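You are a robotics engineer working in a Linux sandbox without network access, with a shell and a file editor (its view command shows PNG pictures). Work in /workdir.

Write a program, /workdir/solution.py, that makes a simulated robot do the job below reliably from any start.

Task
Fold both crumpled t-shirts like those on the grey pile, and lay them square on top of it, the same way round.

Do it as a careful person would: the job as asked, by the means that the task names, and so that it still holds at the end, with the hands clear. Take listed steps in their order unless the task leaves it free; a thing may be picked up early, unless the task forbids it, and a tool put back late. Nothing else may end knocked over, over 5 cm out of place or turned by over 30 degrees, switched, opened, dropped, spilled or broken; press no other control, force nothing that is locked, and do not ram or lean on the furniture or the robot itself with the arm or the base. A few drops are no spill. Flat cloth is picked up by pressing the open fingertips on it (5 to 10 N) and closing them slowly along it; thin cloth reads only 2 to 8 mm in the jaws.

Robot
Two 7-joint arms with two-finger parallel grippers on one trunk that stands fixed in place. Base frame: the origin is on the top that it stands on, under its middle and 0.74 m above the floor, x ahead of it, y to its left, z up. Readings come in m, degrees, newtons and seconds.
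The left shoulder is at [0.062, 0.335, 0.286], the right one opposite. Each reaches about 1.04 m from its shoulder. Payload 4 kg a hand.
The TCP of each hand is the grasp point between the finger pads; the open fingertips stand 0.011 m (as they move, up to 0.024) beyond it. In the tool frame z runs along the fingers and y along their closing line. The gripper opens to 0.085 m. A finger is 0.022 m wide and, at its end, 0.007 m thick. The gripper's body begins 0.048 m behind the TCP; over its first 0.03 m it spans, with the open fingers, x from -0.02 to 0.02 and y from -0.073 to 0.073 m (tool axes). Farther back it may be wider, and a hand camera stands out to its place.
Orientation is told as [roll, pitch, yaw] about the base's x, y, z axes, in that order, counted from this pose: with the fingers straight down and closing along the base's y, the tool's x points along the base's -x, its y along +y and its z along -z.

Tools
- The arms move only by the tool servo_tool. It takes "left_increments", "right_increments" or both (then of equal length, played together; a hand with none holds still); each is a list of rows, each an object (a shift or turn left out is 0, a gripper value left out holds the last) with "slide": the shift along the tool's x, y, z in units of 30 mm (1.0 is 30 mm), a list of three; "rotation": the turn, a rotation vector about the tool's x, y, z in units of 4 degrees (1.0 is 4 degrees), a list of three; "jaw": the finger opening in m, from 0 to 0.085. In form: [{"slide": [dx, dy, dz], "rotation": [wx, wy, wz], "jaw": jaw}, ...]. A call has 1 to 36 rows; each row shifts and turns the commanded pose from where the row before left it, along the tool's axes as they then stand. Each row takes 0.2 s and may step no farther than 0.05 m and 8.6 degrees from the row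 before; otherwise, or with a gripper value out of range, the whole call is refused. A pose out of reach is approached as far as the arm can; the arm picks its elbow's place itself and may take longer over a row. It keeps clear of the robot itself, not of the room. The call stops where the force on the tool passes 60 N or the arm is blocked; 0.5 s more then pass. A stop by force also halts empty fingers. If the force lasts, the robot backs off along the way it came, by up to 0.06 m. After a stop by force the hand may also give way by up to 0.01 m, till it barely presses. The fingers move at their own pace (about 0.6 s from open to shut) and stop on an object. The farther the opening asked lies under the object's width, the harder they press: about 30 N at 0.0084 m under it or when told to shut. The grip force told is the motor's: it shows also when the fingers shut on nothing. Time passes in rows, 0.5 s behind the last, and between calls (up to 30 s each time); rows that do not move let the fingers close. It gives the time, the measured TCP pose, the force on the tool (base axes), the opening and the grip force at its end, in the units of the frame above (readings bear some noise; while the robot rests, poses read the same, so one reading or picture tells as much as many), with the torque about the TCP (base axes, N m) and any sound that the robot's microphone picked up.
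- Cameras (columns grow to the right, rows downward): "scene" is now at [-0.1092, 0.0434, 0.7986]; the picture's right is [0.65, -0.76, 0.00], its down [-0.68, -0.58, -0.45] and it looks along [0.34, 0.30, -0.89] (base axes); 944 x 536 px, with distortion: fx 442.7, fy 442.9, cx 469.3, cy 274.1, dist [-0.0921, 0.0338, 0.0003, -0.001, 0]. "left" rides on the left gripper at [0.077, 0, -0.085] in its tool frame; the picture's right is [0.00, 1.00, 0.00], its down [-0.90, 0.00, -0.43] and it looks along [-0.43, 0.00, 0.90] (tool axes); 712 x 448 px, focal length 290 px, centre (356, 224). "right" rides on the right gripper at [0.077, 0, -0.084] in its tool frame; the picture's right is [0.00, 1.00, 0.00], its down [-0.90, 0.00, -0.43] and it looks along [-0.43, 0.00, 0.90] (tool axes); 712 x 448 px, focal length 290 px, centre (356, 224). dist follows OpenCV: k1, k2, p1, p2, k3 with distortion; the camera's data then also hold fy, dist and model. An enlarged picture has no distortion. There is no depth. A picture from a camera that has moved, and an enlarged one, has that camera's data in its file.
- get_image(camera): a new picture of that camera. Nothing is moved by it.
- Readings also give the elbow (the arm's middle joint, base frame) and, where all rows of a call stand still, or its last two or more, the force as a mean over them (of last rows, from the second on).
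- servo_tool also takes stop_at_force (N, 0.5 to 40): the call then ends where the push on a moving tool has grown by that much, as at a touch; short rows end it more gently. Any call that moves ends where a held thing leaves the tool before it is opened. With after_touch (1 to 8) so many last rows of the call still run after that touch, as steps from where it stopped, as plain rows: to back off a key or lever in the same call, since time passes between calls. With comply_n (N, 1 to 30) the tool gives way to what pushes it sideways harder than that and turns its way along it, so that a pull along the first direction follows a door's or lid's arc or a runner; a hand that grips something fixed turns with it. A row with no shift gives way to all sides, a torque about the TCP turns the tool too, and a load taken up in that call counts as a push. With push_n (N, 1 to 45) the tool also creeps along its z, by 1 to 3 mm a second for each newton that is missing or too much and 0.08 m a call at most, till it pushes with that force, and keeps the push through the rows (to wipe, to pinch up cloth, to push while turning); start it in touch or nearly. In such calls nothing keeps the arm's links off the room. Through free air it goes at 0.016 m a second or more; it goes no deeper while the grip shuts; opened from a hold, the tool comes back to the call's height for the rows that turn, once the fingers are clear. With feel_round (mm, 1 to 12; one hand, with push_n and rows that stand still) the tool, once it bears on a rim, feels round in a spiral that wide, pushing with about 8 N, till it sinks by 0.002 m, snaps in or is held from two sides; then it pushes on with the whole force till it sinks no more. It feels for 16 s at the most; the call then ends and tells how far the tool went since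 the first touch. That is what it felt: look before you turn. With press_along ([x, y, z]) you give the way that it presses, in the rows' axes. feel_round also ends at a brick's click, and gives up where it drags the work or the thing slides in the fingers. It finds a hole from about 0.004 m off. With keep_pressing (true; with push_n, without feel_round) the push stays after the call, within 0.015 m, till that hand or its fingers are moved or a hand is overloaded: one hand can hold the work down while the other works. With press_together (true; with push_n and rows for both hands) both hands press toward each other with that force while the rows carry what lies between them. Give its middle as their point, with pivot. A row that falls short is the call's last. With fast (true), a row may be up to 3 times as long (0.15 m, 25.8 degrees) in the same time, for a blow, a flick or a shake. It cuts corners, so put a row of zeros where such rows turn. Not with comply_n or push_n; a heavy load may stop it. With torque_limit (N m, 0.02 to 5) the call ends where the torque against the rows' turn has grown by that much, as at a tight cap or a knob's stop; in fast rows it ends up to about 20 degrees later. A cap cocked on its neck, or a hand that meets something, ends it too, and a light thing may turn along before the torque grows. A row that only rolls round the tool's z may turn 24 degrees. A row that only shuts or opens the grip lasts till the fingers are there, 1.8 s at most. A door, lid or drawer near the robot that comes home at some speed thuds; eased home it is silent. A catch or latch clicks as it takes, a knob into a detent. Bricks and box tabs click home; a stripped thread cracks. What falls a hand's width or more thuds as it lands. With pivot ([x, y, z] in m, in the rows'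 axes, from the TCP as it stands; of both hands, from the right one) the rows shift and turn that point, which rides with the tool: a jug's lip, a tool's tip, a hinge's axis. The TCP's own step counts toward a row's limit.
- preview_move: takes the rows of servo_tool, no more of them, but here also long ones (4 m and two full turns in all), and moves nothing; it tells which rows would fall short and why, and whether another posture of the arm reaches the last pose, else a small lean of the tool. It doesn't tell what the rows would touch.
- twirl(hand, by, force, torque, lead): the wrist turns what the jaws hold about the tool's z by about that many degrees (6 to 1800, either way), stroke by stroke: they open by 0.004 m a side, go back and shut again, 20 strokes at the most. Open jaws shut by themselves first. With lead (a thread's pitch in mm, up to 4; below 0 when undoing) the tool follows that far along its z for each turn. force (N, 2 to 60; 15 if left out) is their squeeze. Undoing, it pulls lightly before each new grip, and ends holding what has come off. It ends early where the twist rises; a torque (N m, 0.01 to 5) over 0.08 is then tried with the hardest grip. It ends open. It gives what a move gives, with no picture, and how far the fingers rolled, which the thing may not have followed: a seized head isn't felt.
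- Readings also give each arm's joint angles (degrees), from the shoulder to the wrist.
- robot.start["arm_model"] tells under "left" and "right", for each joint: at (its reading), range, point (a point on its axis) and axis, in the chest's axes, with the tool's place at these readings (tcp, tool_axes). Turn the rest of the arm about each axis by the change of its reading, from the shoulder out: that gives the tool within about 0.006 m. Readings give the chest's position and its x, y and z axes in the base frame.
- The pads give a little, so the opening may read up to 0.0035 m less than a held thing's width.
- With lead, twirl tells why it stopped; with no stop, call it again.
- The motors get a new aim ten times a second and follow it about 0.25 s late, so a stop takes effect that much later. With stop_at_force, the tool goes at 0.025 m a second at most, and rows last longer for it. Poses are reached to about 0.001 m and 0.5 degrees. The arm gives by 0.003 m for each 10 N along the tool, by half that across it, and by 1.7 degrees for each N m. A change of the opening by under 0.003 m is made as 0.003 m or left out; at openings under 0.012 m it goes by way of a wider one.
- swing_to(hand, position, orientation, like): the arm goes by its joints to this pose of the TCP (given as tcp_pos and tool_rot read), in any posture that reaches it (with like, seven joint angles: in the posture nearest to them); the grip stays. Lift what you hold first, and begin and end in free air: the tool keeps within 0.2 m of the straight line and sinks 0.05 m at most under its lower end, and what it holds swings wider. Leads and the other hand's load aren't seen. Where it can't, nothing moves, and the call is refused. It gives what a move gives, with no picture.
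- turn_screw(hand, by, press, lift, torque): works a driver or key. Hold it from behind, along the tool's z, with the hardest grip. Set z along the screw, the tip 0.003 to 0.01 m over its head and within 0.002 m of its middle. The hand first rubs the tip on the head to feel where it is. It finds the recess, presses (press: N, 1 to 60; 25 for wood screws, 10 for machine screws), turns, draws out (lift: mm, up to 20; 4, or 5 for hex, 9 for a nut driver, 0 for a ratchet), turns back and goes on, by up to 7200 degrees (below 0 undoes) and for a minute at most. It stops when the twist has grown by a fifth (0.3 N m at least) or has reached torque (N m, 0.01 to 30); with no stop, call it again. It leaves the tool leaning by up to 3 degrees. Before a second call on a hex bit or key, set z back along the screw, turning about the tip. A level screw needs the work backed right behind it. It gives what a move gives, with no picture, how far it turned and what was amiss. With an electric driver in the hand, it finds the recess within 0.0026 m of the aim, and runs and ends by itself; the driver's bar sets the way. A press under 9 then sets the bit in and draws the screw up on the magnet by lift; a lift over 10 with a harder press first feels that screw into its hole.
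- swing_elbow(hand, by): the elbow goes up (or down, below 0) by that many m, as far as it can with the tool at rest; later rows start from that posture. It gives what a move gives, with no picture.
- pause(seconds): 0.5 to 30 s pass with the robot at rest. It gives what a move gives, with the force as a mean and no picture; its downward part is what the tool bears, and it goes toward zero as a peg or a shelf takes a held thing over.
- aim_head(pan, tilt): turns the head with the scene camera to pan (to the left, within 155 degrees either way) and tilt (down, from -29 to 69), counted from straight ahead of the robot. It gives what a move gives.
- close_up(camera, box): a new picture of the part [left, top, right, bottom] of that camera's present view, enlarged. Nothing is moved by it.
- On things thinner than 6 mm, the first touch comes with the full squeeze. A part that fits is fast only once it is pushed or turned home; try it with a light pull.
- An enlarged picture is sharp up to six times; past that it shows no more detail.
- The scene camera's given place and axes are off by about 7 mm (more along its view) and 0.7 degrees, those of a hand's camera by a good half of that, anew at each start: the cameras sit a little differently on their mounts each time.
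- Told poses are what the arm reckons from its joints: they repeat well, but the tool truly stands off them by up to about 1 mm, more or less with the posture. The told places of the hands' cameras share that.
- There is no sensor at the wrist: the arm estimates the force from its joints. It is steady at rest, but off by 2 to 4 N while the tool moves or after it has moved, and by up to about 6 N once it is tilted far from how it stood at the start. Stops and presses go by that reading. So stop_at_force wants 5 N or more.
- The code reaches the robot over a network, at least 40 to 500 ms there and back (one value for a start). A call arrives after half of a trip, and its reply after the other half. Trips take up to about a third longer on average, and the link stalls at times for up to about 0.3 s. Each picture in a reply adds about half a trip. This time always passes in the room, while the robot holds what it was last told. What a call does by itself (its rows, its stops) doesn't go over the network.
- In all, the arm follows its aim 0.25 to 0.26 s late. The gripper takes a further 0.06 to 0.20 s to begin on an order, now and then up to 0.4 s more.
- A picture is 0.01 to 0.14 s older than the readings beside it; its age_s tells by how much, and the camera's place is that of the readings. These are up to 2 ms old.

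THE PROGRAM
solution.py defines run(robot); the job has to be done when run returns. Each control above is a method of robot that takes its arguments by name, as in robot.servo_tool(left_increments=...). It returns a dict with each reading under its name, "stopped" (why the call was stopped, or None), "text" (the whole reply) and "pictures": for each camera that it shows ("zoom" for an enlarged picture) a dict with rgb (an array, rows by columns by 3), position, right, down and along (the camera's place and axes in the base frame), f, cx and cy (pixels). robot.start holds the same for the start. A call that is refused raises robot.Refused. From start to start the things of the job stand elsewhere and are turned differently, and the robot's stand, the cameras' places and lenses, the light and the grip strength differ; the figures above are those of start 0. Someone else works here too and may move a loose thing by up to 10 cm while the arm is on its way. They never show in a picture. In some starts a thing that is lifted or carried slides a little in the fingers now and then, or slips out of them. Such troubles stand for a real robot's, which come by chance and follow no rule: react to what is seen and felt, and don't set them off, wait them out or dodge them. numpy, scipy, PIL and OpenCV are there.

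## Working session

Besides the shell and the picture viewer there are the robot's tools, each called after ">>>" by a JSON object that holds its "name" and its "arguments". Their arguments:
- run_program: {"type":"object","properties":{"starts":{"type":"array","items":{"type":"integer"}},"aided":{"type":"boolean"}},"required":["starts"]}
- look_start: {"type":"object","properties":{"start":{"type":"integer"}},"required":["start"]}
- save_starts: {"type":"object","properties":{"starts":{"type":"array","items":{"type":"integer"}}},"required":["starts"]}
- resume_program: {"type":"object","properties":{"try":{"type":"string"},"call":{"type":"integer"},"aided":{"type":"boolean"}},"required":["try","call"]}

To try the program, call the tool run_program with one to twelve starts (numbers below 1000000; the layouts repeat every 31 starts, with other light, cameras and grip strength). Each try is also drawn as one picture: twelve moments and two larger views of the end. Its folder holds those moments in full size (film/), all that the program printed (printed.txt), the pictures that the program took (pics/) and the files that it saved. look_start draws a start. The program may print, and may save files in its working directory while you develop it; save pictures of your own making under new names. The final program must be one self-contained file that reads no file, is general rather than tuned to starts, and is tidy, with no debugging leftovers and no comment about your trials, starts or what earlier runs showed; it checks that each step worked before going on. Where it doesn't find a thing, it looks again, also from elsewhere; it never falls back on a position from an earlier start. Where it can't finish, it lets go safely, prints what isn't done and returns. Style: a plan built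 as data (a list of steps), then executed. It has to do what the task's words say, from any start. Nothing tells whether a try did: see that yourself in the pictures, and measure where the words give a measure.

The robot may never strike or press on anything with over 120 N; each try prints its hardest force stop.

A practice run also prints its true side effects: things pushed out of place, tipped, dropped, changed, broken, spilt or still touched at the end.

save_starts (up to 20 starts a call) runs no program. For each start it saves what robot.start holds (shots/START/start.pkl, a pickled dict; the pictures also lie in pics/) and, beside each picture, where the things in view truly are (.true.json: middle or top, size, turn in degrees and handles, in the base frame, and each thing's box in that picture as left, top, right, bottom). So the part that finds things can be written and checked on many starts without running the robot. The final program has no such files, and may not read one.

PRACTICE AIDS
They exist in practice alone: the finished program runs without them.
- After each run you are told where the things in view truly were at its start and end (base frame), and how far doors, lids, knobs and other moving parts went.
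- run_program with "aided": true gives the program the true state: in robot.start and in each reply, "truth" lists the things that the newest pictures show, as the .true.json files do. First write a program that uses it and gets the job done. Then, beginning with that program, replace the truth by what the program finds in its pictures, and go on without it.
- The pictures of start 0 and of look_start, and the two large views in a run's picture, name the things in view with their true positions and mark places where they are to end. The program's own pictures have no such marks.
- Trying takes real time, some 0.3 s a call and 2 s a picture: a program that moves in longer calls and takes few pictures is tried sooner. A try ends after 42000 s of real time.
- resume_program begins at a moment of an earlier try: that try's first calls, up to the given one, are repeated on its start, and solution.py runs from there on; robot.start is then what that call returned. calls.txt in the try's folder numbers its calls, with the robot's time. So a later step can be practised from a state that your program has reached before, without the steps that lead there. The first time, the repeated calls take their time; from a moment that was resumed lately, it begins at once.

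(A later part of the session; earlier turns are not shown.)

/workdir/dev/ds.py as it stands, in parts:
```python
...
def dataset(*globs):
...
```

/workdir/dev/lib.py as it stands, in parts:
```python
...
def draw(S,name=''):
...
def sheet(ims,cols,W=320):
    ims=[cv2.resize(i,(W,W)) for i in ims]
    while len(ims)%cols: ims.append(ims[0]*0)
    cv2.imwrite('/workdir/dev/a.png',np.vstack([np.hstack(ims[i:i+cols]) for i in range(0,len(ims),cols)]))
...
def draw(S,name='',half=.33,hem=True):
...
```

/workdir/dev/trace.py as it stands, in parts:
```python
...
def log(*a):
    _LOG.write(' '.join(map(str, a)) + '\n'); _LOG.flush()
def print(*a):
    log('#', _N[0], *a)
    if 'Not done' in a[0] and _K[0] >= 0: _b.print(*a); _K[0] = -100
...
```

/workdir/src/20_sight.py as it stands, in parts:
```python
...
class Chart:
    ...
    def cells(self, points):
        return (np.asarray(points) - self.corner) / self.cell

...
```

```bash
cd /workdir; ls dev runs | head -150
```

```text
dev:
a.png
after.py
b.png
base.py
build.sh
c1.py
ds.py
e1.py
e10.py
e11.py
e12.py
e13.py
e14.py
e15.py
e2.py
e3.py
e4.py
e5.py
e6.py
e7.py
e8.py
e9.py
ed.py
ends.py
grips.py
k1.py
k2.py
keys.py
keytab.py
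last.sh
lg.py
lg.sh
lib.py
logwrap.py
mk.sh
mock.py
pic.py
set.sh
sheet.py
sheet0.png
sheet1.png
sheet2.py
sheet3.py
show.py
ss.py
t1.py
t10.py
t11.py
t12.py
t13.py
t14.py
t15.py
t16.py
t2.py
t20.py
t21.py
t22.py
t23.py
t24.py
t25.py
t26.py
t3.py
t4.py
t5.py
t6.py
t7.py
t8.py
t9.py
tm.py
topv.py
trace.py
v1.py
v2.py
v3.py
v4.py
v5.py
v6.py
v7.py
v8.py
vis.py
xlib.py

runs:
002_start1
004_start23
006_start116
006_start147
006_start178
006_start23
006_start54
006_start85
007_start116
007_start23
007_start54
007_start85
008_start54
009_start23
009_start54
009_start85
010_start54
011_start54
012_start54
013_start54
014_start54
015_start54
016_start23
016_start54
017_start54
018_start54
019_start0
019_start1
019_start12
019_start13
019_start18
019_start26
019_start27
019_start29
019_start30
019_start5
019_start6
019_start7
020_start54
021_start0
021_start1
021_start12
021_start13
021_start18
021_start20
021_start24
021_start27
022_start54
023_start23
024_start0
024_start12
024_start14
024_start15
024_start17
024_start19
024_start20
024_start21
024_start23
024_start25
024_start5
024_start8
025_start23
026_start23
027_start23
028_start23
029_start0
```

```bash
cd /workdir && cat dev/trace.py dev/build.sh dev/lg.py dev/lib.py dev/after.py dev/ds.py; python3 dev/lg.py '038*'
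```

```text
# ---- development logging
import time as _time, sys as _sys, pickle as _pickle, traceback as _tb, builtins as _b
_LOG = open('log.txt', 'w'); _N = [0]; _T0 = _time.time(); _TRUTH = {}; _K = [0]; _LIMIT = [14000]
np.set_printoptions(precision=3, suppress=True, linewidth=250)
def log(*a):
    _LOG.write(' '.join(map(str, a)) + '\n'); _LOG.flush()
def print(*a):
    log('#', _N[0], *a)
    if 'Not done' in a[0] and _K[0] >= 0: _b.print(*a); _K[0] = -100
_call0 = Arms.call
def _call(self, control, **k):
    t = _time.time(); _N[0] += 1
    if t - _T0 > _LIMIT[0]: raise TimeoutError('time limit')
    try:
        o = _call0(self, control, **k)
    except Setback as e:
        log('#  REFUSED', control, str(e)[:150], {a: np.round(b, 2) for a, b in k.items() if a in ('position', 'like')}); raise
    hs = [h for h in HANDS if h + '_increments' in k or k.get('hand') == h] if control != 'preview_move' else []
    log(f"[{_N[0]}] {control[:7]} r{_time.time()-t:.0f}/{_time.time()-_T0:.0f} t{o.get('clock')} {o.get('stopped') or ''}",
        *[f"{h[0]}{len(k.get(h+'_increments', []))}: {self.measured(h)[0]} F{np.round(o[h+'_contact_force']).astype(int)} w{o[h+'_width']} q{np.round(o[h+'_joint angles']).astype(int)}" for h in hs])
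    for a, b in o.items():
        if 'reach,' in a or 'fall short' in a or 'sound' in a: log('#    !!', a, str(b)[:200])
    if control in ('get_image', 'close_up'):
        for t_ in o.get('truth', []): _TRUTH['top' if t_['name'][0] == 'f' and t_['centre'][2] > .02 else t_['name'][:3]] = t_
    return o
Arms.call = _call
_sight0 = Eyes.sight
def _sight(self, g, *a, **k):
    S = _sight0(self, g, *a, **k); c = S.chart; _K[0] += 1
    key = 'fol' if g.tint is None else 'red' if g.tint[0] > 0 else 'tea'; T = _TRUTH.get(key)
    rgb = np.uint8(np.clip(np.exp(c.light[..., None] + np.dstack([c.tint[..., 0], 0 * c.light, c.tint[..., 1]]) - c.tint.sum(-1, keepdims=True) / 3) * 228 - 8, 0, 255))
    _pickle.dump(dict(png=cv2.imencode('.png', np.dstack([rgb, np.uint8(c.seen)]))[1], corner=c.corner, cell=c.cell, tint=g.tint, truth=dict(_TRUTH), key=key,
                      table=(self.table.normals, self.table.offsets), by=_sys._getframe(1).f_code.co_name), open(f's{_N[0]:04d}.pkl', 'wb'))
    log('  sight', key, S.middle, int(S.hidden.sum()), T and [T.get(x) for x in ('own_corners', 'neck', 'lies_open', 'top_z')] if key != 'fol' else T)
    return S
Eyes.sight = _sight
_go0 = Arms.go_to_start
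def _go(self, fits, *a):
    f = _sys._getframe(1)
    log('#', _N[0], 'r%.0f' % (_time.time() - _T0), f.f_locals.get('move', f.f_code.co_name), [(''.join(h[0] for h in x.paths), round(float(x.cost), 1), round(float(x.worst), 1)) for x in fits[:2]])
    return _go0(self, fits, *a)
Arms.go_to_start = _go
_run0 = run
def run(robot):
    if 'left_tcp_pos' not in robot.start: robot.start.update(robot.pause(seconds=0.5))
    try: (variant(robot) if 'variant' in globals() else _run0(robot))
    except Exception: log('#', _tb.format_exc()[-900:]); _b.print('crash')
    log('#', _N[0], 'r%.0f' % (_time.time() - _T0), 'end')
    if _JOB and _JOB[0].stacked:
        P = at(_JOB[0].pile_pose.origin, .05); robot.aim_head(pan=float(bearing(P[:2] + [.11, 0])), tilt=45); p = robot.get_image(camera='scene')['pictures']['scene']
        l = (P - p['position']) @ np.array([p['right'], p['down'], p['along']]).T; c = l[:2] / l[2] * p['f'] + [p['cx'], p['cy']]; r = np.array([.2, .17]) * p['f'] / l[2]
        o = robot.close_up(camera='scene', box=[int(x) for x in (*(c - r), *(c + r))]); cv2.imwrite('end.jpg', o['pictures']['zoom']['rgb'][..., ::-1]); _pickle.dump(o.get('truth'), open('end.pk', 'wb'))
_JOB = []; _mp0 = make_plan
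def make_plan(job): _JOB.append(job); return _mp0(job)
def resumed_job(robot, home, pile, shirt='tea', where=(.28, .05)):
    job = Job(robot); N = heading(home[2] - 180 + np.arange(4) * 90.); job.eyes.table = Table(N, N @ home[:2] + [.181, .2, .61, 1.39])
    job.shirts = [Garment(shirt, np.array([.58, .15] if shirt == 'red' else [-.46, .02]), np.array(where), .005)]
    job.home = Frame(np.array(home[:2]), home[2]); job.pile_pose = job.stacking_pose = Frame(np.array(pile[:2]), pile[2])
    job.pile = Garment('pile', None, np.array(pile[:2]), PILE_TOP); job.pile_shape = filled(mirrored([(-.112, .093), (.112, .093)])); job.pile_under_print = Frame(np.array([.052, 0]), 0)
    return job
def report(job, shirt, P, top):
    shirt.middle, shirt.height = P.origin, top + .015; S = job.eyes.sight(shirt, .45); o = P.local(S.outline) * 1000; T = _TRUTH['red' if shirt.tint[0] > 0 else 'tea']
    mm = lambda k: (P.local(np.array(T[k])[:, :2]) * 1000).round().astype(int).tolist()
    _b.print('lo', o.min(0).round(), 'hi', o.max(0).round(), 'w', np.round([np.ptp(o[np.abs(o[:, 0] - a) < 4, 1]) for a in (-80, -40, 0, 40, 70)]), 'true', mm('corners'), 'own', mm('own_corners'), T['top_z'])
#!/bin/bash
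# build.sh [variant]
cd /workdir; cat src/*.py dev/trace.py ${1:+dev/keytab.py dev/$1.py} > solution.py; python3 -m py_compile solution.py; rm -rf __pycache__; date
import sys,glob,re
A=dict(haul='H',ends='E',hem='M',sleeves='S',tuck='t',stack='K',tow_pile='tow',push_pile='p')
for d in [f for g in sys.argv[1:] for f in sorted(glob.glob('/workdir/runs/'+g))]:
    o=[]
    for l in open(d+'/log.txt'):
        if m:=re.match(r'# (\d+) r\d+ (\w+) \[(.?)',l): o.append(A.get(m[2],m[2])+(m[1] if m[2]=='stack' else '')+('' if m[3]=='(' else '?'))
        elif 'REFUSED' in l: o.append('r')
        elif m:=re.match(r"# (\d+) Setback.*?: (?:the \w+ shirt )?(.*)",l): o.append(f'[{m[1]} {m[2][:45]}]')
        elif m:=re.match(r'# \d+ (Not done.*|r\d+ end)',l): o.append(m[1][:60])
        elif re.match(r'\w+Error',l): o.append(l[:50].strip())
    s=' '.join(o); s=re.sub(r'(\[\d+ ([^]]*)\])( (p\? )?\[\d+ \2\])+',r'\1+',s); print(d.split('start')[1]+':',re.sub(r'(?<=\b[HEMStr]) (?=[HEMStr]\b)','',s))
import glob,pickle,time,sys,json
for _f in sorted(glob.glob('/workdir/src/*.py')): exec(compile(open(_f).read(),_f,'exec'))
np.set_printoptions(precision=3,suppress=True,linewidth=200)
class FakeRobot:
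    def __init__(s,r): s.start=r
def views(n):
    s=pickle.load(open(f'/workdir/shots/{n}/start.pkl','rb'))
    D=[('scene',s['pictures']['scene'],s)]+pickle.load(open(f'/workdir/runs/019_start{n}/survey.pkl','rb'))
    return [View(p,c,Arms(FakeRobot(r))) for c,p,r in D]
PILES={0:(.279,.925,90),1:(.71,.457,45),5:(.922,.669,45),6:(.179,.775,90),7:(.128,.925,90),12:(.851,.598,45),13:(.229,.875,90),18:(.329,.275,90),26:(.851,.598,45),27:(.329,.175,90),29:(.781,.528,45),30:(.279,.225,90)}
PILES.update({23:(.329,.675,90),2:(.329,.375,90)})
def table_of(n):
    x,y,a=PILES[n]; N=heading(a-90+np.arange(4)*90.); return Table(N,N@[x,y]+[.181,.2,.61,1.39])
def load_view(path):
    p=json.load(open(path.replace('.png','.json'))); p['rgb']=cv2.imread(path)[...,::-1].copy()
    r={}
    for h,s in (('left',1),('right',-1)):
        r.update({h+'_tcp_pos':[.47,s*.4,.32],h+'_tool_rot':[0,0,0],h+'_elbow':[.16,s*.35,.69],h+'_width':.085})
    cam=path[:-4].split('_')[-1]
    return View(p,'right' if cam=='zoom' else cam,Arms(FakeRobot(r)))
RED,TEAL=np.array([.58,.15]),np.array([-.46,.02])
def draw(S,name=''):
    c=S.chart; im=np.uint8(np.clip(np.exp(c.light[...,None]+np.dstack([c.tint[...,1],0*c.light,c.tint[...,0]]))*220,0,255)); im[~c.seen]//=3
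    P=lambda p:tuple(np.round(c.cells(p)).astype(int).tolist())
    cv2.polylines(im,[np.int32(c.cells(S.outline))],True,(0,255,255),1)
    h=S.hem()
    if h:
        F,(a,b)=h; cv2.polylines(im,[np.int32(c.cells(F.place(PATTERN)))],True,(255,0,0),1); cv2.line(im,P(F.place((0,a))),P(F.place((0,b))),(0,255,0),2)
    B=S.body()
    if B: cv2.line(im,P(B.origin),P(B.place((LENGTH,0))),(255,255,255),1)
    for i,t in enumerate(S.tips()[:3]): cv2.circle(im,P(t),4-i,(255,0,255),-1)
    im=im[::-1].copy(); im=np.ascontiguousarray(np.rot90(im)); cv2.putText(im,name,(3,12),0,.45,(255,0,0),1); return im
def sheet(ims,cols,W=320):
    ims=[cv2.resize(i,(W,W)) for i in ims]
    while len(ims)%cols: ims.append(ims[0]*0)
    cv2.imwrite('/workdir/dev/a.png',np.vstack([np.hstack(ims[i:i+cols]) for i in range(0,len(ims),cols)]))
def load_sight(f):
    d=pickle.load(open(f,'rb')); im=cv2.imdecode(d['png'],-1); n=im.shape[0]; st=np.arange(n)*d['cell']; P=np.stack(np.meshgrid(st,st),-1)+d['corner']; T=Table(*d['table'])
    c=Chart.__new__(Chart); c.places,c.seen,c.corner,c.cell=P,im[...,3]>0,d['corner'],d['cell']; tone=np.log((np.float32(im[...,:3])+8)/228)
    c.light,c.tint=tone.mean(-1),tone[...,::2]-tone[...,1:2]; c.stripe=c.seen&(c.tint[...,1]<-.36)&(c.light>-.9); c.rgb=im[...,:3]
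    E=Eyes(None); E.table=T; S=E.find_in(c,Garment('',d['tint'],None,0)); S.d=d; S.truth=d['truth'].get(d['key']); return S
def draw(S,name='',half=.33,hem=True):
    c=S.chart; im=np.uint8(255*(c.rgb[...,::-1]/255.)**.7); im[~c.seen]//=2; im=np.ascontiguousarray(im)
    P=lambda p:tuple(np.round(c.cells(p)).astype(int).tolist())
    h=None
    if h: cv2.line(im,P(h[0].place((0,-h[1]))),P(h[0].place((0,h[1]))),(0,255,0),1)
    if S.truth and 'own_corners' in S.truth and hem:
        for i,t in enumerate(S.truth['own_corners']): cv2.circle(im,P(t[:2]),4,(0,0,255) if i<2 else (255,0,0),-1)
    x,y=P(S.middle); r=int(half/c.cell); im=cv2.copyMakeBorder(im,r,r,r,r,0)[y:y+2*r,x:x+2*r]
    im=np.ascontiguousarray(np.rot90(im[::-1])); cv2.putText(im,name,(3,int(55*half)),0,1.8*half,(255,0,0),1); return im
def why(fit,room=Room()):
    names=['far','near','j1','j2','j5','j6','wristax','cam']+[f'fix{i}' for i in range(13)]+[f'wall{i}' for _ in room.walls for i in range(13)]; o=[]; B=[]
    for h,K in fit.paths.items():
        s,j,b=strain(h,with_midpoints([k.tip for k in K]),tool_axes(with_midpoints([k.closing for k in K]),with_midpoints([k.lean for k in K])),room.plus(parked_balls(other(h))) if len(fit.paths)==1 else room); B.append(b)
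        i,c=np.unravel_index(s.argmax(),s.shape); o.append(f"{h[0]} {names[c]}@{i/2}={s.max():.1f} roll{np.unwrap(j[::2,6],period=360).round().astype(int)} lean{[int(norm(k.lean)) for k in K]}")
    if len(B)==2: g=gaps(B[0],ARM_RADII,B[1],ARM_RADII); i,c=np.unravel_index(g.argmin(),g.shape); o.append(f'gap b{c}@{i/2}={g.min():.3f}')
    return f'{fit.cost:.1f}/{fit.worst:.2f} '+' ; '.join(o)
exec(open('/workdir/dev/lib.py').read())
# after.py cols width move-regex half runglobs : first shirt sighting after each such move
import re; ims=[]
for d in [f for g in sys.argv[5:] for f in sorted(glob.glob('/workdir/runs/'+g))]:
    L=open(d+'/log.txt').read(); fs=sorted(glob.glob(d+'/s*.pkl')); v=re.search(r'^# V (.*)',L,re.M)
    for n,m in re.findall(r'^# (\d+) r\d+ (\w+) \[\(',L,re.M):
        f=[f for f in fs if int(f[-8:-4])>int(n)+8]
        if f and re.search(sys.argv[3],m): ims.append(draw(load_sight(f[0]),f"{d.split('start')[1]}/{n} {m[:4]} {v[1].replace('0.','.') if v else ''}",float(sys.argv[4])))
print(len(ims)); sheet(ims,int(sys.argv[1]),int(sys.argv[2]))
exec(open('/workdir/dev/lib.py').read())
import re
def dataset(*globs):
    "sightings after spreading moves: (name, move, held, sighting, next move)"
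    for d in [f for g in globs for f in sorted(glob.glob('/workdir/runs/'+g))]:
        L=open(d+'/log.txt').read(); fs=sorted(glob.glob(d+'/s*.pkl')); M=list(re.finditer(r'^# (\d+) r\d+ (\w+) \[\(',L,re.M))
        for m,nx in zip(M,M[1:]+[None]):
            if m[2] not in('haul','ends','hem','shoulders','sleeves'): continue
            part=L[m.end():nx.start() if nx else None]; rel=re.findall(r'^\[\d+\] servo_t .*  [lr]7: .*w0\.02.*',part,re.M); f=[f for f in fs if int(f[-8:-4])>int(m[1])+8]
            if not rel or not f or 'Setback' in part: continue
            held=np.array([[float(x) for x in p.split()[:2]] for p in re.findall(r'[lr]7: \[([^\]]*)\]',rel[0])])
            yield d[-11:].split('/')[-1].replace('_start','/')+'/'+m[1],m[2],held,load_sight(f[0]),nx and nx[2]
102: HHEHEEMtt tow tow K222 EMSMtt K357 p p r6463 end
103: HrHEHEHEMtt tow tow K240 HEEEMSEEEHEEHEMtt K562 [579 does not match the pile's edges] H [590 the fingers did not catch the cloth] HEEEHE [684 seems to have been moved] EEEHHE TimeoutError: time limit r14037 end
107: HHEMtt tow tow p tow K193 [210 sticks out at a side] HEHEEEHEEEHEHEMtt K499 HEEHEEMSrMtt K715 p p p r11840 end
109: HHEEMtt tow tow K202 EMSMtt K345 p p r5676 end
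31: HHEHHEEHEMtt tow p tow K264 HEEMSMtt K435 p p r8652 end
36: HHEEEHEEMSMtt tow tow K290 EMSHEEMSMtt K511 [528 sticks out at a side] HEEEHEEMtt K716 p p r12617 end
37: HrHEEHEEEHEEEHEEEH [310 does not come to lie flat] EEMSrEEEH [446 stopped in row 14 (left hand): the held thing] H [459 the fingers did not catch the cloth] HHEEEHEEHHEEEH TimeoutError: time limit r14021 end
38: HrHEHEHEMS [182 stopped in row 14 (left hand): the held thing] tt tow tow [255 the print of the folded shirt does not show] K265 H [328 is nowhere to be seen]+ p p Not done: spread the second shirt Not done: fold the sides of the second shirt under Not done: have the pile within reach for the second shirt Not done: lay the second shirt on the pile Not done: check the second shirt on the pile r6115 end
44: HrHEHEHEEMrtt tow tow K256 HEHEHEEEHEMSHEHE [528 does not come to lie flat] EMSrMtt K659 p p p p p p p p [732 the pile does not slide to its place] p p p p p p p p [784 the pile does not slide to its place] p p p p p p p p [836 the pile does not slide to its place] p p p p p p p p [888 the pile does not slide to its place] p p p p p p p p [940 the pile does not slide to its place] p p p p p p p p [992 the pile does not slide to its place] p p p p p p p p [1044 the pile does not slide to its place] p p p p p p p p [1096 the pile does not slide to its place] Not done: put the pile back in its place Not done: take the hands away r13110 end
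51: HHEMtt tow K170 HEHEHEEMSMtt K405 p r7321 end
58: HEMSMtt K173 HEMSMt [299 has a side that does not lie as it should] E [313 stopped in row 14 (right hand): the held thin] EHEEMtt K453 r7748 end
61: HEMtt K139 [156 does not match the pile's edges] HEHEHHEHEEHHEEEHE [447 does not come to lie flat] EEHEEEHEEEHEEHE TimeoutError: time limit r14004 end
```

```bash
cd /workdir && export OMP_NUM_THREADS=1; cat dev/t6.py dev/t26.py; python3 dev/t6.py '038*'
```

```text
exec(open('/workdir/dev/lib.py').read())
import re; ims=[]
I=lambda v:' '.join('%3d'%round(x) for x in v)
def slen(S):
    p=S.chart.places[S.chart.stripe&S.patch]; return np.sqrt(12*np.linalg.eigvalsh(np.cov(p.T))[1])*1000 if len(p)>9 else 0
for d in [f for g in sys.argv[1:] for f in sorted(glob.glob('/workdir/runs/'+g))]:
    L=open(d+'/log.txt').read(); fs=sorted(glob.glob(d+'/s*.pkl'))
    for m in re.finditer(r'^# (\d+) r\d+ stack \[\(',L,re.M):
      n=int(m[1]); v=re.findall(r'^# V (.*)',L[:m.start()],re.M)[-1:]
      for f in [f for f in fs if int(f[-8:-4])>n+8][:1]:
        S=load_sight(f); T=S.truth
        S0=next(s for s in (load_sight(g) for g in fs[::-1] if int(g[-8:-4])<=n) if s.d['key']==S.d['key']); B=S0.body(); lv=(.03,.1,.192,.262,.33,.36)
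        if B is None or S.stripe() is None: print(d.split('start')[1],n,'?'); continue
        w0=(S0.half_widths(B,1,lv)+S0.half_widths(B,-1,lv))*1000
        F,lo,hi=S.packet(); o=F.local(S.outline)*1000; rect=cv2.minAreaRect(np.float32(o))[1]
        w=[np.ptp(o[np.abs(o[:,0]-a)<4,1]) if (np.abs(o[:,0]-a)<4).any() else 0 for a in(-40,0,40,80,110)]
        s=f"{d.split('start')[1]:>3}/{n} {''.join(v)} strip {I(w0)} s{slen(S0):.0f} | pack {I(w)} s{slen(S):.0f} rect {I(sorted(rect))} fill {cv2.contourArea(np.float32(o))/np.prod(rect):.2f}"
        if T and 'fol' in S.d['truth']:
            G=S.d['truth'].get('top',S.d['truth']['fol']); P=Frame(np.array(G['centre'][:2]),G['yaw']+90); o=P.local(S.outline)*1000
            s+=f" x {I([o[:,0].min(),o[:,0].max()])} y {I([o[:,1].min(),o[:,1].max()])} a{wrap(F.collar-P.collar):.0f} z{T['top_z']*1000:.0f}"
        print(s); ims+=[draw(S0,s[:20],.25,False),draw(S,s[:20],.17,False)]
sheet(ims,8,230)
exec(open('/workdir/dev/lib.py').read())
import re
for d in [f for g in sys.argv[1:] for f in sorted(glob.glob('/workdir/runs/'+g))]:
    L=open(d+'/log.txt').read(); fs=sorted(glob.glob(d+'/s*.pkl'))
    for m in re.finditer(r'^# (\d+) r\d+ stack \[\(',L,re.M):
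      for f in [f for f in fs if int(f[-8:-4])>int(m[1])+8][:1]:
        S=load_sight(f); G=S.d['truth'].get('top')
        if not G: continue
        P=Frame(np.array(G['centre'][:2]),G['yaw']+91).carrying(Frame((-.003,-.003),0))
        s=np.array([S.half_widths(P,side,np.arange(-.09,.075,.01)) for side in(-1,1)])
        print(d[-11:],m[1],((s.max(1)-np.median(s,1))*1000).round(),S.flaw_on(P,mirrored([(.114,.096)]),[None]+[TEAL]*(S.d['key']=='red')))
102/222  strip 172 173 169 162 160 161 s114 | pack 173 182 191 201 201 s124 rect 201 228 fill 0.88 x -109 120 y -112  89 a-1 z82
102/357  strip 178 175 171 167 169 169 s116 | pack 177 184 193 198 185 s124 rect 200 225 fill 0.86 x -109 116 y -113  88 a-2 z102
103/240  strip 171 169 163 159 158 158 s115 | pack 172 184 195 197 203 s122 rect 202 227 fill 0.87 x -112 115 y -103 100 a4 z80
103/562  strip 173 175 173 169 169 165 s113 | pack 176 185 200 212 203 s119 rect 212 213 fill 0.86 x -111 104 y -122  91 a-1 z106
107/193  strip 171 171 162 165 169 169 s112 | pack 169 176 187 209 202 s120 rect 210 229 fill 0.82 x -109 121 y -97 112 a4 z83
107/499  strip 174 173 173 170 168 163 s115 | pack 176 181 193 204 201 s124 rect 202 226 fill 0.87 x -111 114 y -107  96 a6 z83
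107/715  strip 174 170 166 160 165 158 s112 | pack 169 179 196 202 198 s124 rect 201 222 fill 0.84 x -112 110 y -102 100 a6 z101
109/202  strip 174 171 169 165 168 167 s108 | pack 185 199 206 207 201 s120 rect 212 224 fill 0.88 x -112 114 y -111 103 a2 z81
109/345  strip 163 161 160 158 155 157 s114 | pack 173 182 191 198 189 s118 rect 199 222 fill 0.85 x -115 109 y -104  94 a3 z108
 31/264  strip 169 171 165 163 162 163 s108 | pack 173 181 193 206 195 s117 rect 208 221 fill 0.85 x -110 112 y -108 100 a4 z84
 31/435  strip 174 175 166 162 163 161 s114 | pack 164 172 181 188 179 s117 rect 191 212 fill 0.86 x -110 103 y -105  87 a0 z107
 36/290  strip 174 177 168 164 168 165 s110 | pack 164 176 186 193 190 s121 rect 194 217 fill 0.88 x -109 107 y -110  84 a-2 z80
 36/511  strip 166 162 155 152 151 147 s111 | pack 151 165 177 190 191 s118 rect 194 203 fill 0.85 x -105  98 y -114  81 a-1 z103
 36/716  strip 169 165 160 155 159 160 s108 | pack 157 169 181 182 164 s115 rect 186 204 fill 0.87 x -104 100 y -100  86 a-0 z102
 38/265  strip 168 163 153 146 143 137 s105 | pack 167 181 194 202 190 s120 rect 203 218 fill 0.86 x -111 110 y -111  93 a1 z78
 44/256  strip 174 173 167 167 169 169 s114 | pack 181 186 196 206 202 s125 rect 206 230 fill 0.89 x -109 122 y -108  98 a2 z82
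 44/659  strip 171 168 164 157 162 165 s107 | pack 172 180 190 196 192 s123 rect 196 220 fill 0.88 x -106 113 y -107  91 a1 z106
 51/170  strip 176 176 172 168 167 161 s112 | pack 177 182 194 195 192 s121 rect 202 224 fill 0.87 x -114 111 y -105  97 a1 z83
 51/405  strip 166 160 156 155 158 160 s108 | pack 167 173 183 188 186 s121 rect 191 211 fill 0.89 x -109 103 y -109  82 a-1 z100
 58/173  strip 172 165 160 154 146 140 s110 | pack 161 172 178 195 185 s124 rect 196 223 fill 0.85 x -114 110 y -93 102 a2 z81
 58/453  strip 175 171 165 163 163 163 s116 | pack 167 172 176 184 177 s126 rect 184 223 fill 0.88 x -113 110 y -90  95 a-0 z103
 61/139  strip 175 177 173 169 171 167 s108 | pack 180 187 203 210 207 s121 rect 214 223 fill 0.86 x -116 109 y -102 115 a-4 z83
```

View /workdir/dev/a.png

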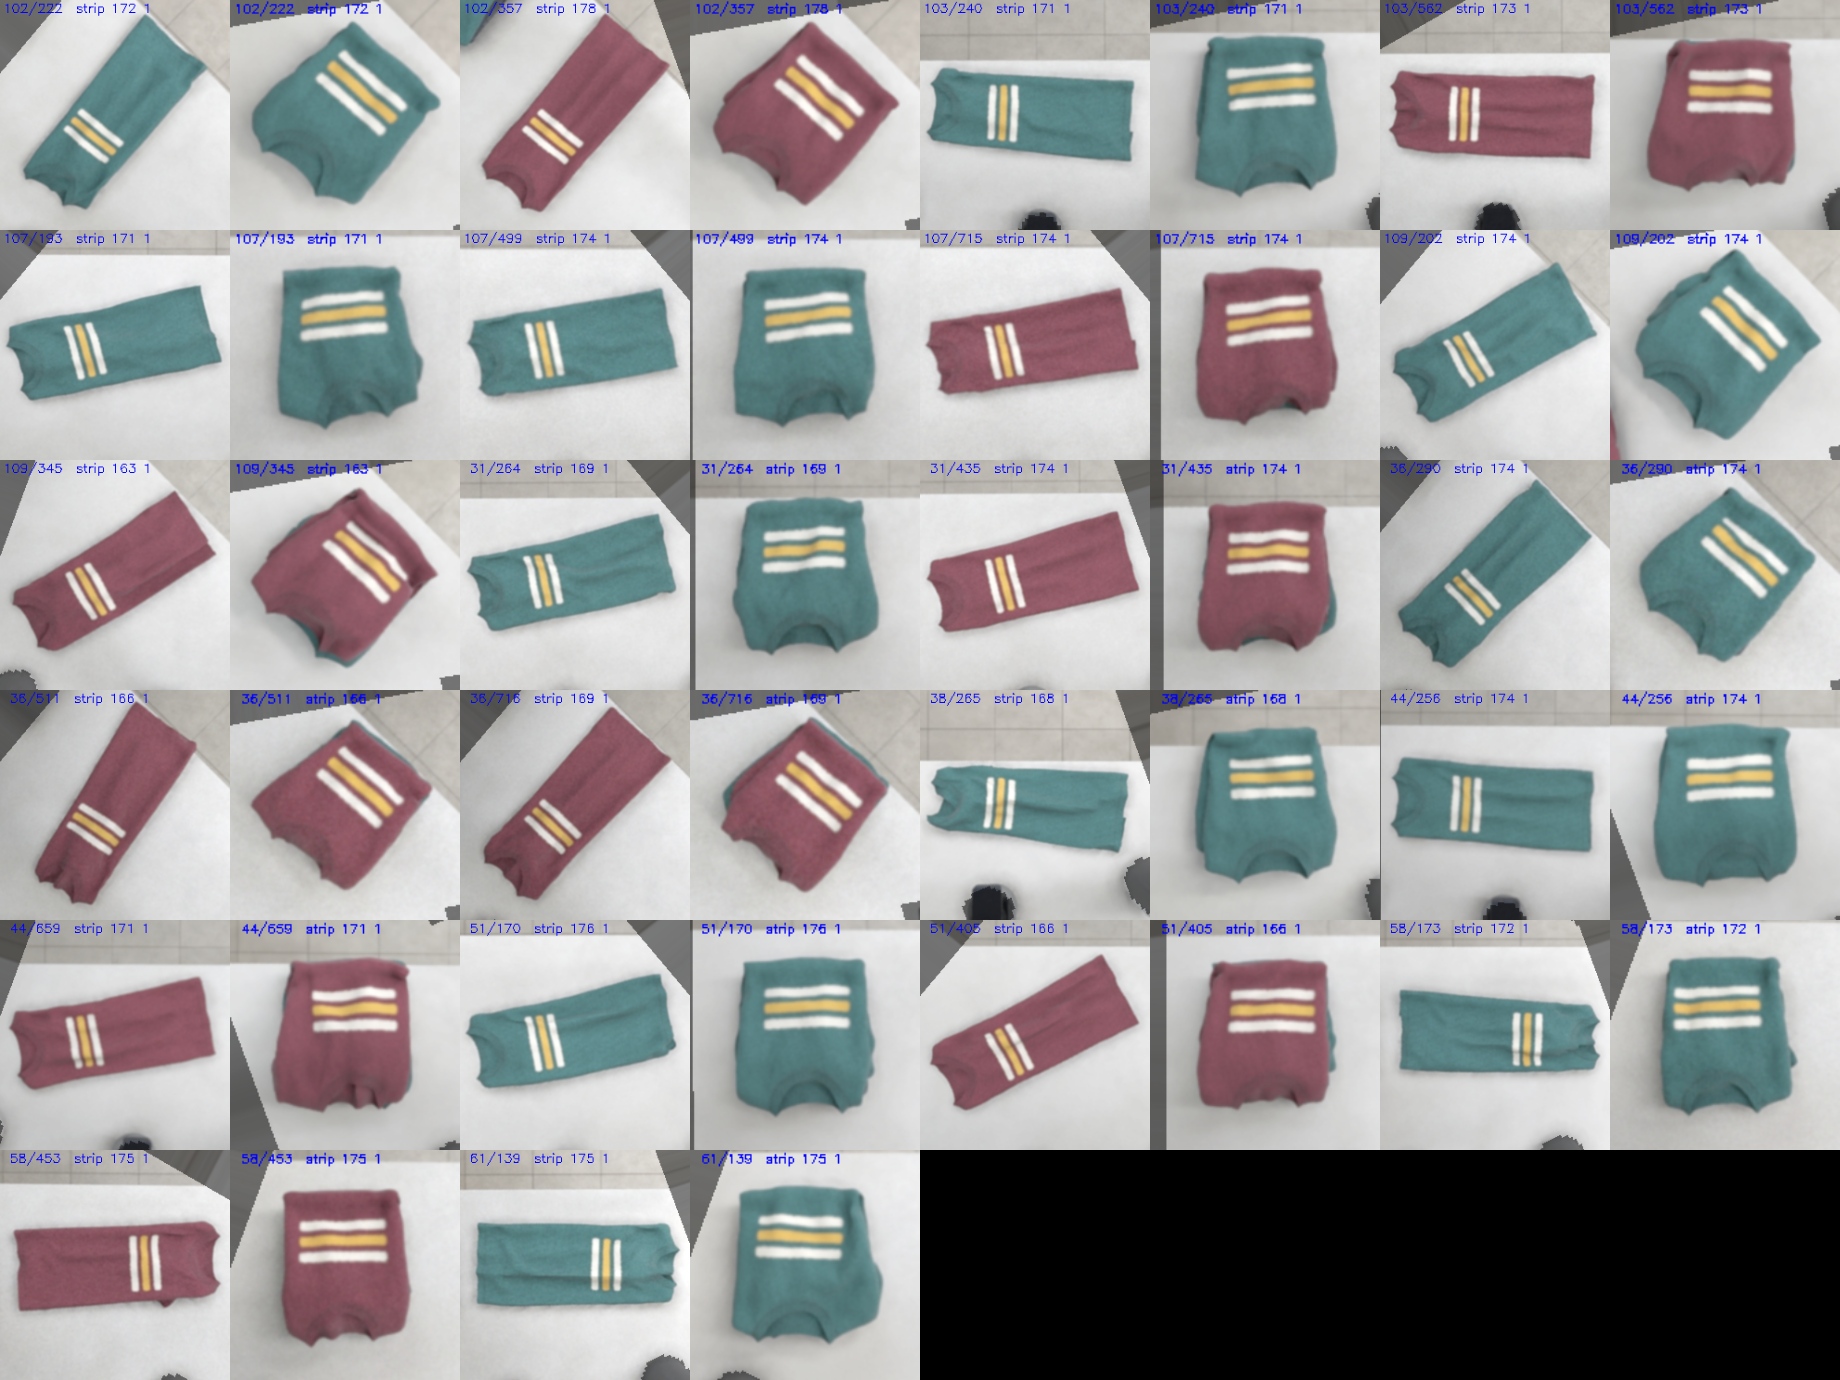

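```bash
cd /workdir && export OMP_NUM_THREADS=1; cat > dev/seq.py <<'EOF'
exec(open('/workdir/dev/ds.py').read())
# seq.py cols w glob from to : sightings after spreading moves with held (green) and next grips (magenta)
cols,W=int(sys.argv[1]),int(sys.argv[2]); ims=[]
for spec in sys.argv[3:]:
    g,*r=spec.split(':'); lo,hi=map(int,r) if r else (0,9999)
    for name,mv,held,S,nx in dataset(g):
        n=int(name.split('/')[-1])
        if not lo<=n<=hi: continue
        d=glob.glob('/workdir/runs/'+g.split('_')[0].rstrip('*')+'_start'+name.split('/')[-2])[0]; L=open(d+'/log.txt').read()
        part=L[re.search(r'^# %d r\d+ '%n,L,re.M).end():]; m=re.search(r'^# \d+ r\d+ \w+ \[\(',part,re.M)
        c=S.chart; P=lambda p:tuple(np.round(c.cells(p)).astype(int).tolist()); c.rgb=np.ascontiguousarray(c.rgb); ws=''
        for h in held: cv2.circle(c.rgb,P(h),5,(0,255,0),1)
        if m and (pl:=re.search(r'^\[\d+\] servo_t .*  [lr]14: .*',part[m.end():],re.M)):
            for p,w in re.findall(r'[lr]14: \[([^\]]*)\] F\[[^\]]*\] w(\S+)',pl[0]):
                cv2.drawMarker(c.rgb,P([float(x) for x in p.split()[:2]]),(255,255,0),0,12,2); ws+=' %.0f'%(float(w)*1000)
        ims.append(draw(S,name.split('/',1)[1]+' '+mv[:3]+ws,.3))
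print(len(ims)); sheet(ims,cols,W)
EOF
python3 dev/seq.py 9 210 038_start37
```

```text
36
```

View /workdir/dev/a.png

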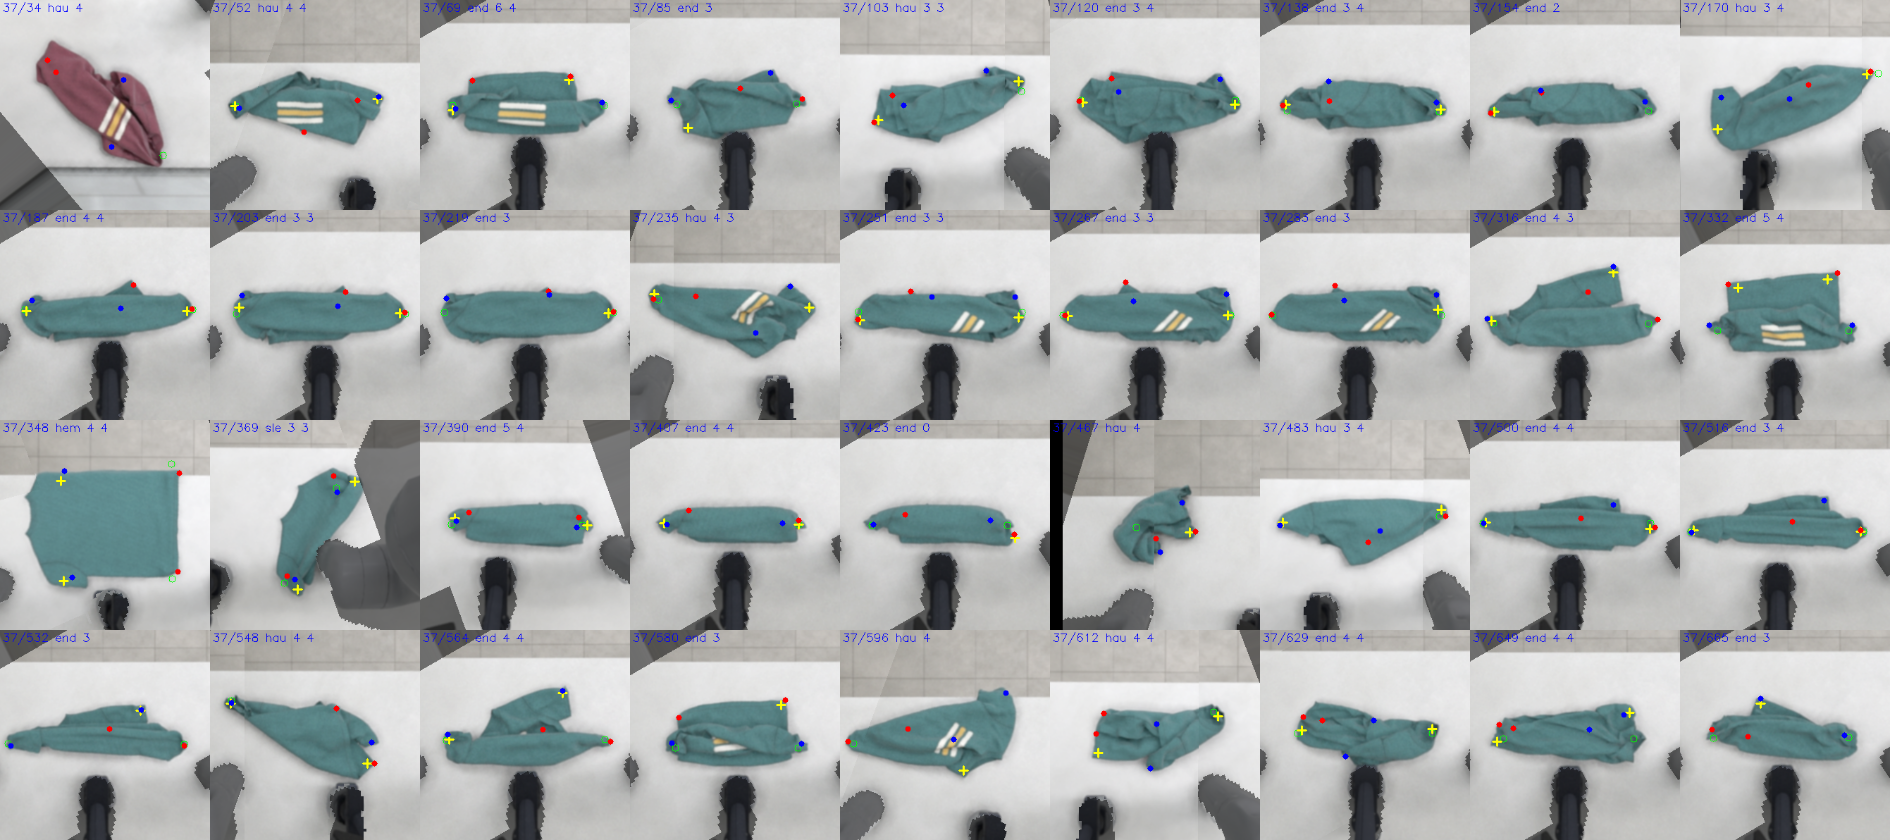

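```bash
cd /workdir && export OMP_NUM_THREADS=1; python3 dev/seq.py 9 210 038_start107:200:480 038_start31:40:190 038_start51:180:320 038_start36:40:170; grep -n "def ends_ways" -A8 /tmp/src_035/30_moves.py;  grep -n "def unfolding_poses" -A14 /tmp/src_035/40_places.py
```

```text
42
56:def ends_ways(held, grips, goal, run):
57-    """Hangs a shirt by two ends and drags what hangs lowest out straight; what the run has no room for piles up."""
58-    spare = SLEEVES_TO_HEM - run
59-    descent = [(run + 0.13, 0.41, 0.22), (run + 0.08, 0.36, 0.1), (0.125 - spare, 0.11, 0.22), (0, 0.008, 0.15)]
60-    return [paths for splay in (0, 90) for paths in lay_ways(held, grips, goal, descent, splay)]
61-
62-
63-def tuck_ways(grips, outward, twist, height=0.14):
64-    """Lifts a shirt along a fold line till its side hangs, and lays it back over that side."""
135:def unfolding_poses(site):
136-    """Where to trail out a shirt held by its sleeves: (cost, frame on the held line, length there is room for)."""
137-    for run, collar in itertools.product((SLEEVES_TO_HEM, 0.3, 0.26, 0.22), range(-120, 121, 15)):
138-        shape = filled(mirrored([(0, 0.215), (0.06, 0.215), (0.1, HALF_BODY), (run - 0.03, HALF_BODY)]))
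139-        goals = [Frame(middle - run / 2 * heading(collar), collar) for middle in grid((0.17, -0.26), (0.42, 0.3), 0.0125)]
140-        costs = np.array([site.crowding(goal.place(shape)) + (norm(goal.place((run / 2, 0)) - HUB) / 0.2) ** 2
141-                          + shortfall(goal.origin[0], 0.16, 0.07) for goal in goals])
142-        origins = np.array([goal.origin for goal in goals])
143-        for _ in range(2):
144-            cost, goal = costs.min() + 40 * (SLEEVES_TO_HEM - run), goals[costs.argmin()]
145-            costs[norm(origins - goal.origin) < 0.05] = np.inf
146-            yield cost, goal, run
147-
148-
149-def trail_poses(site, middles, step, preference):
```

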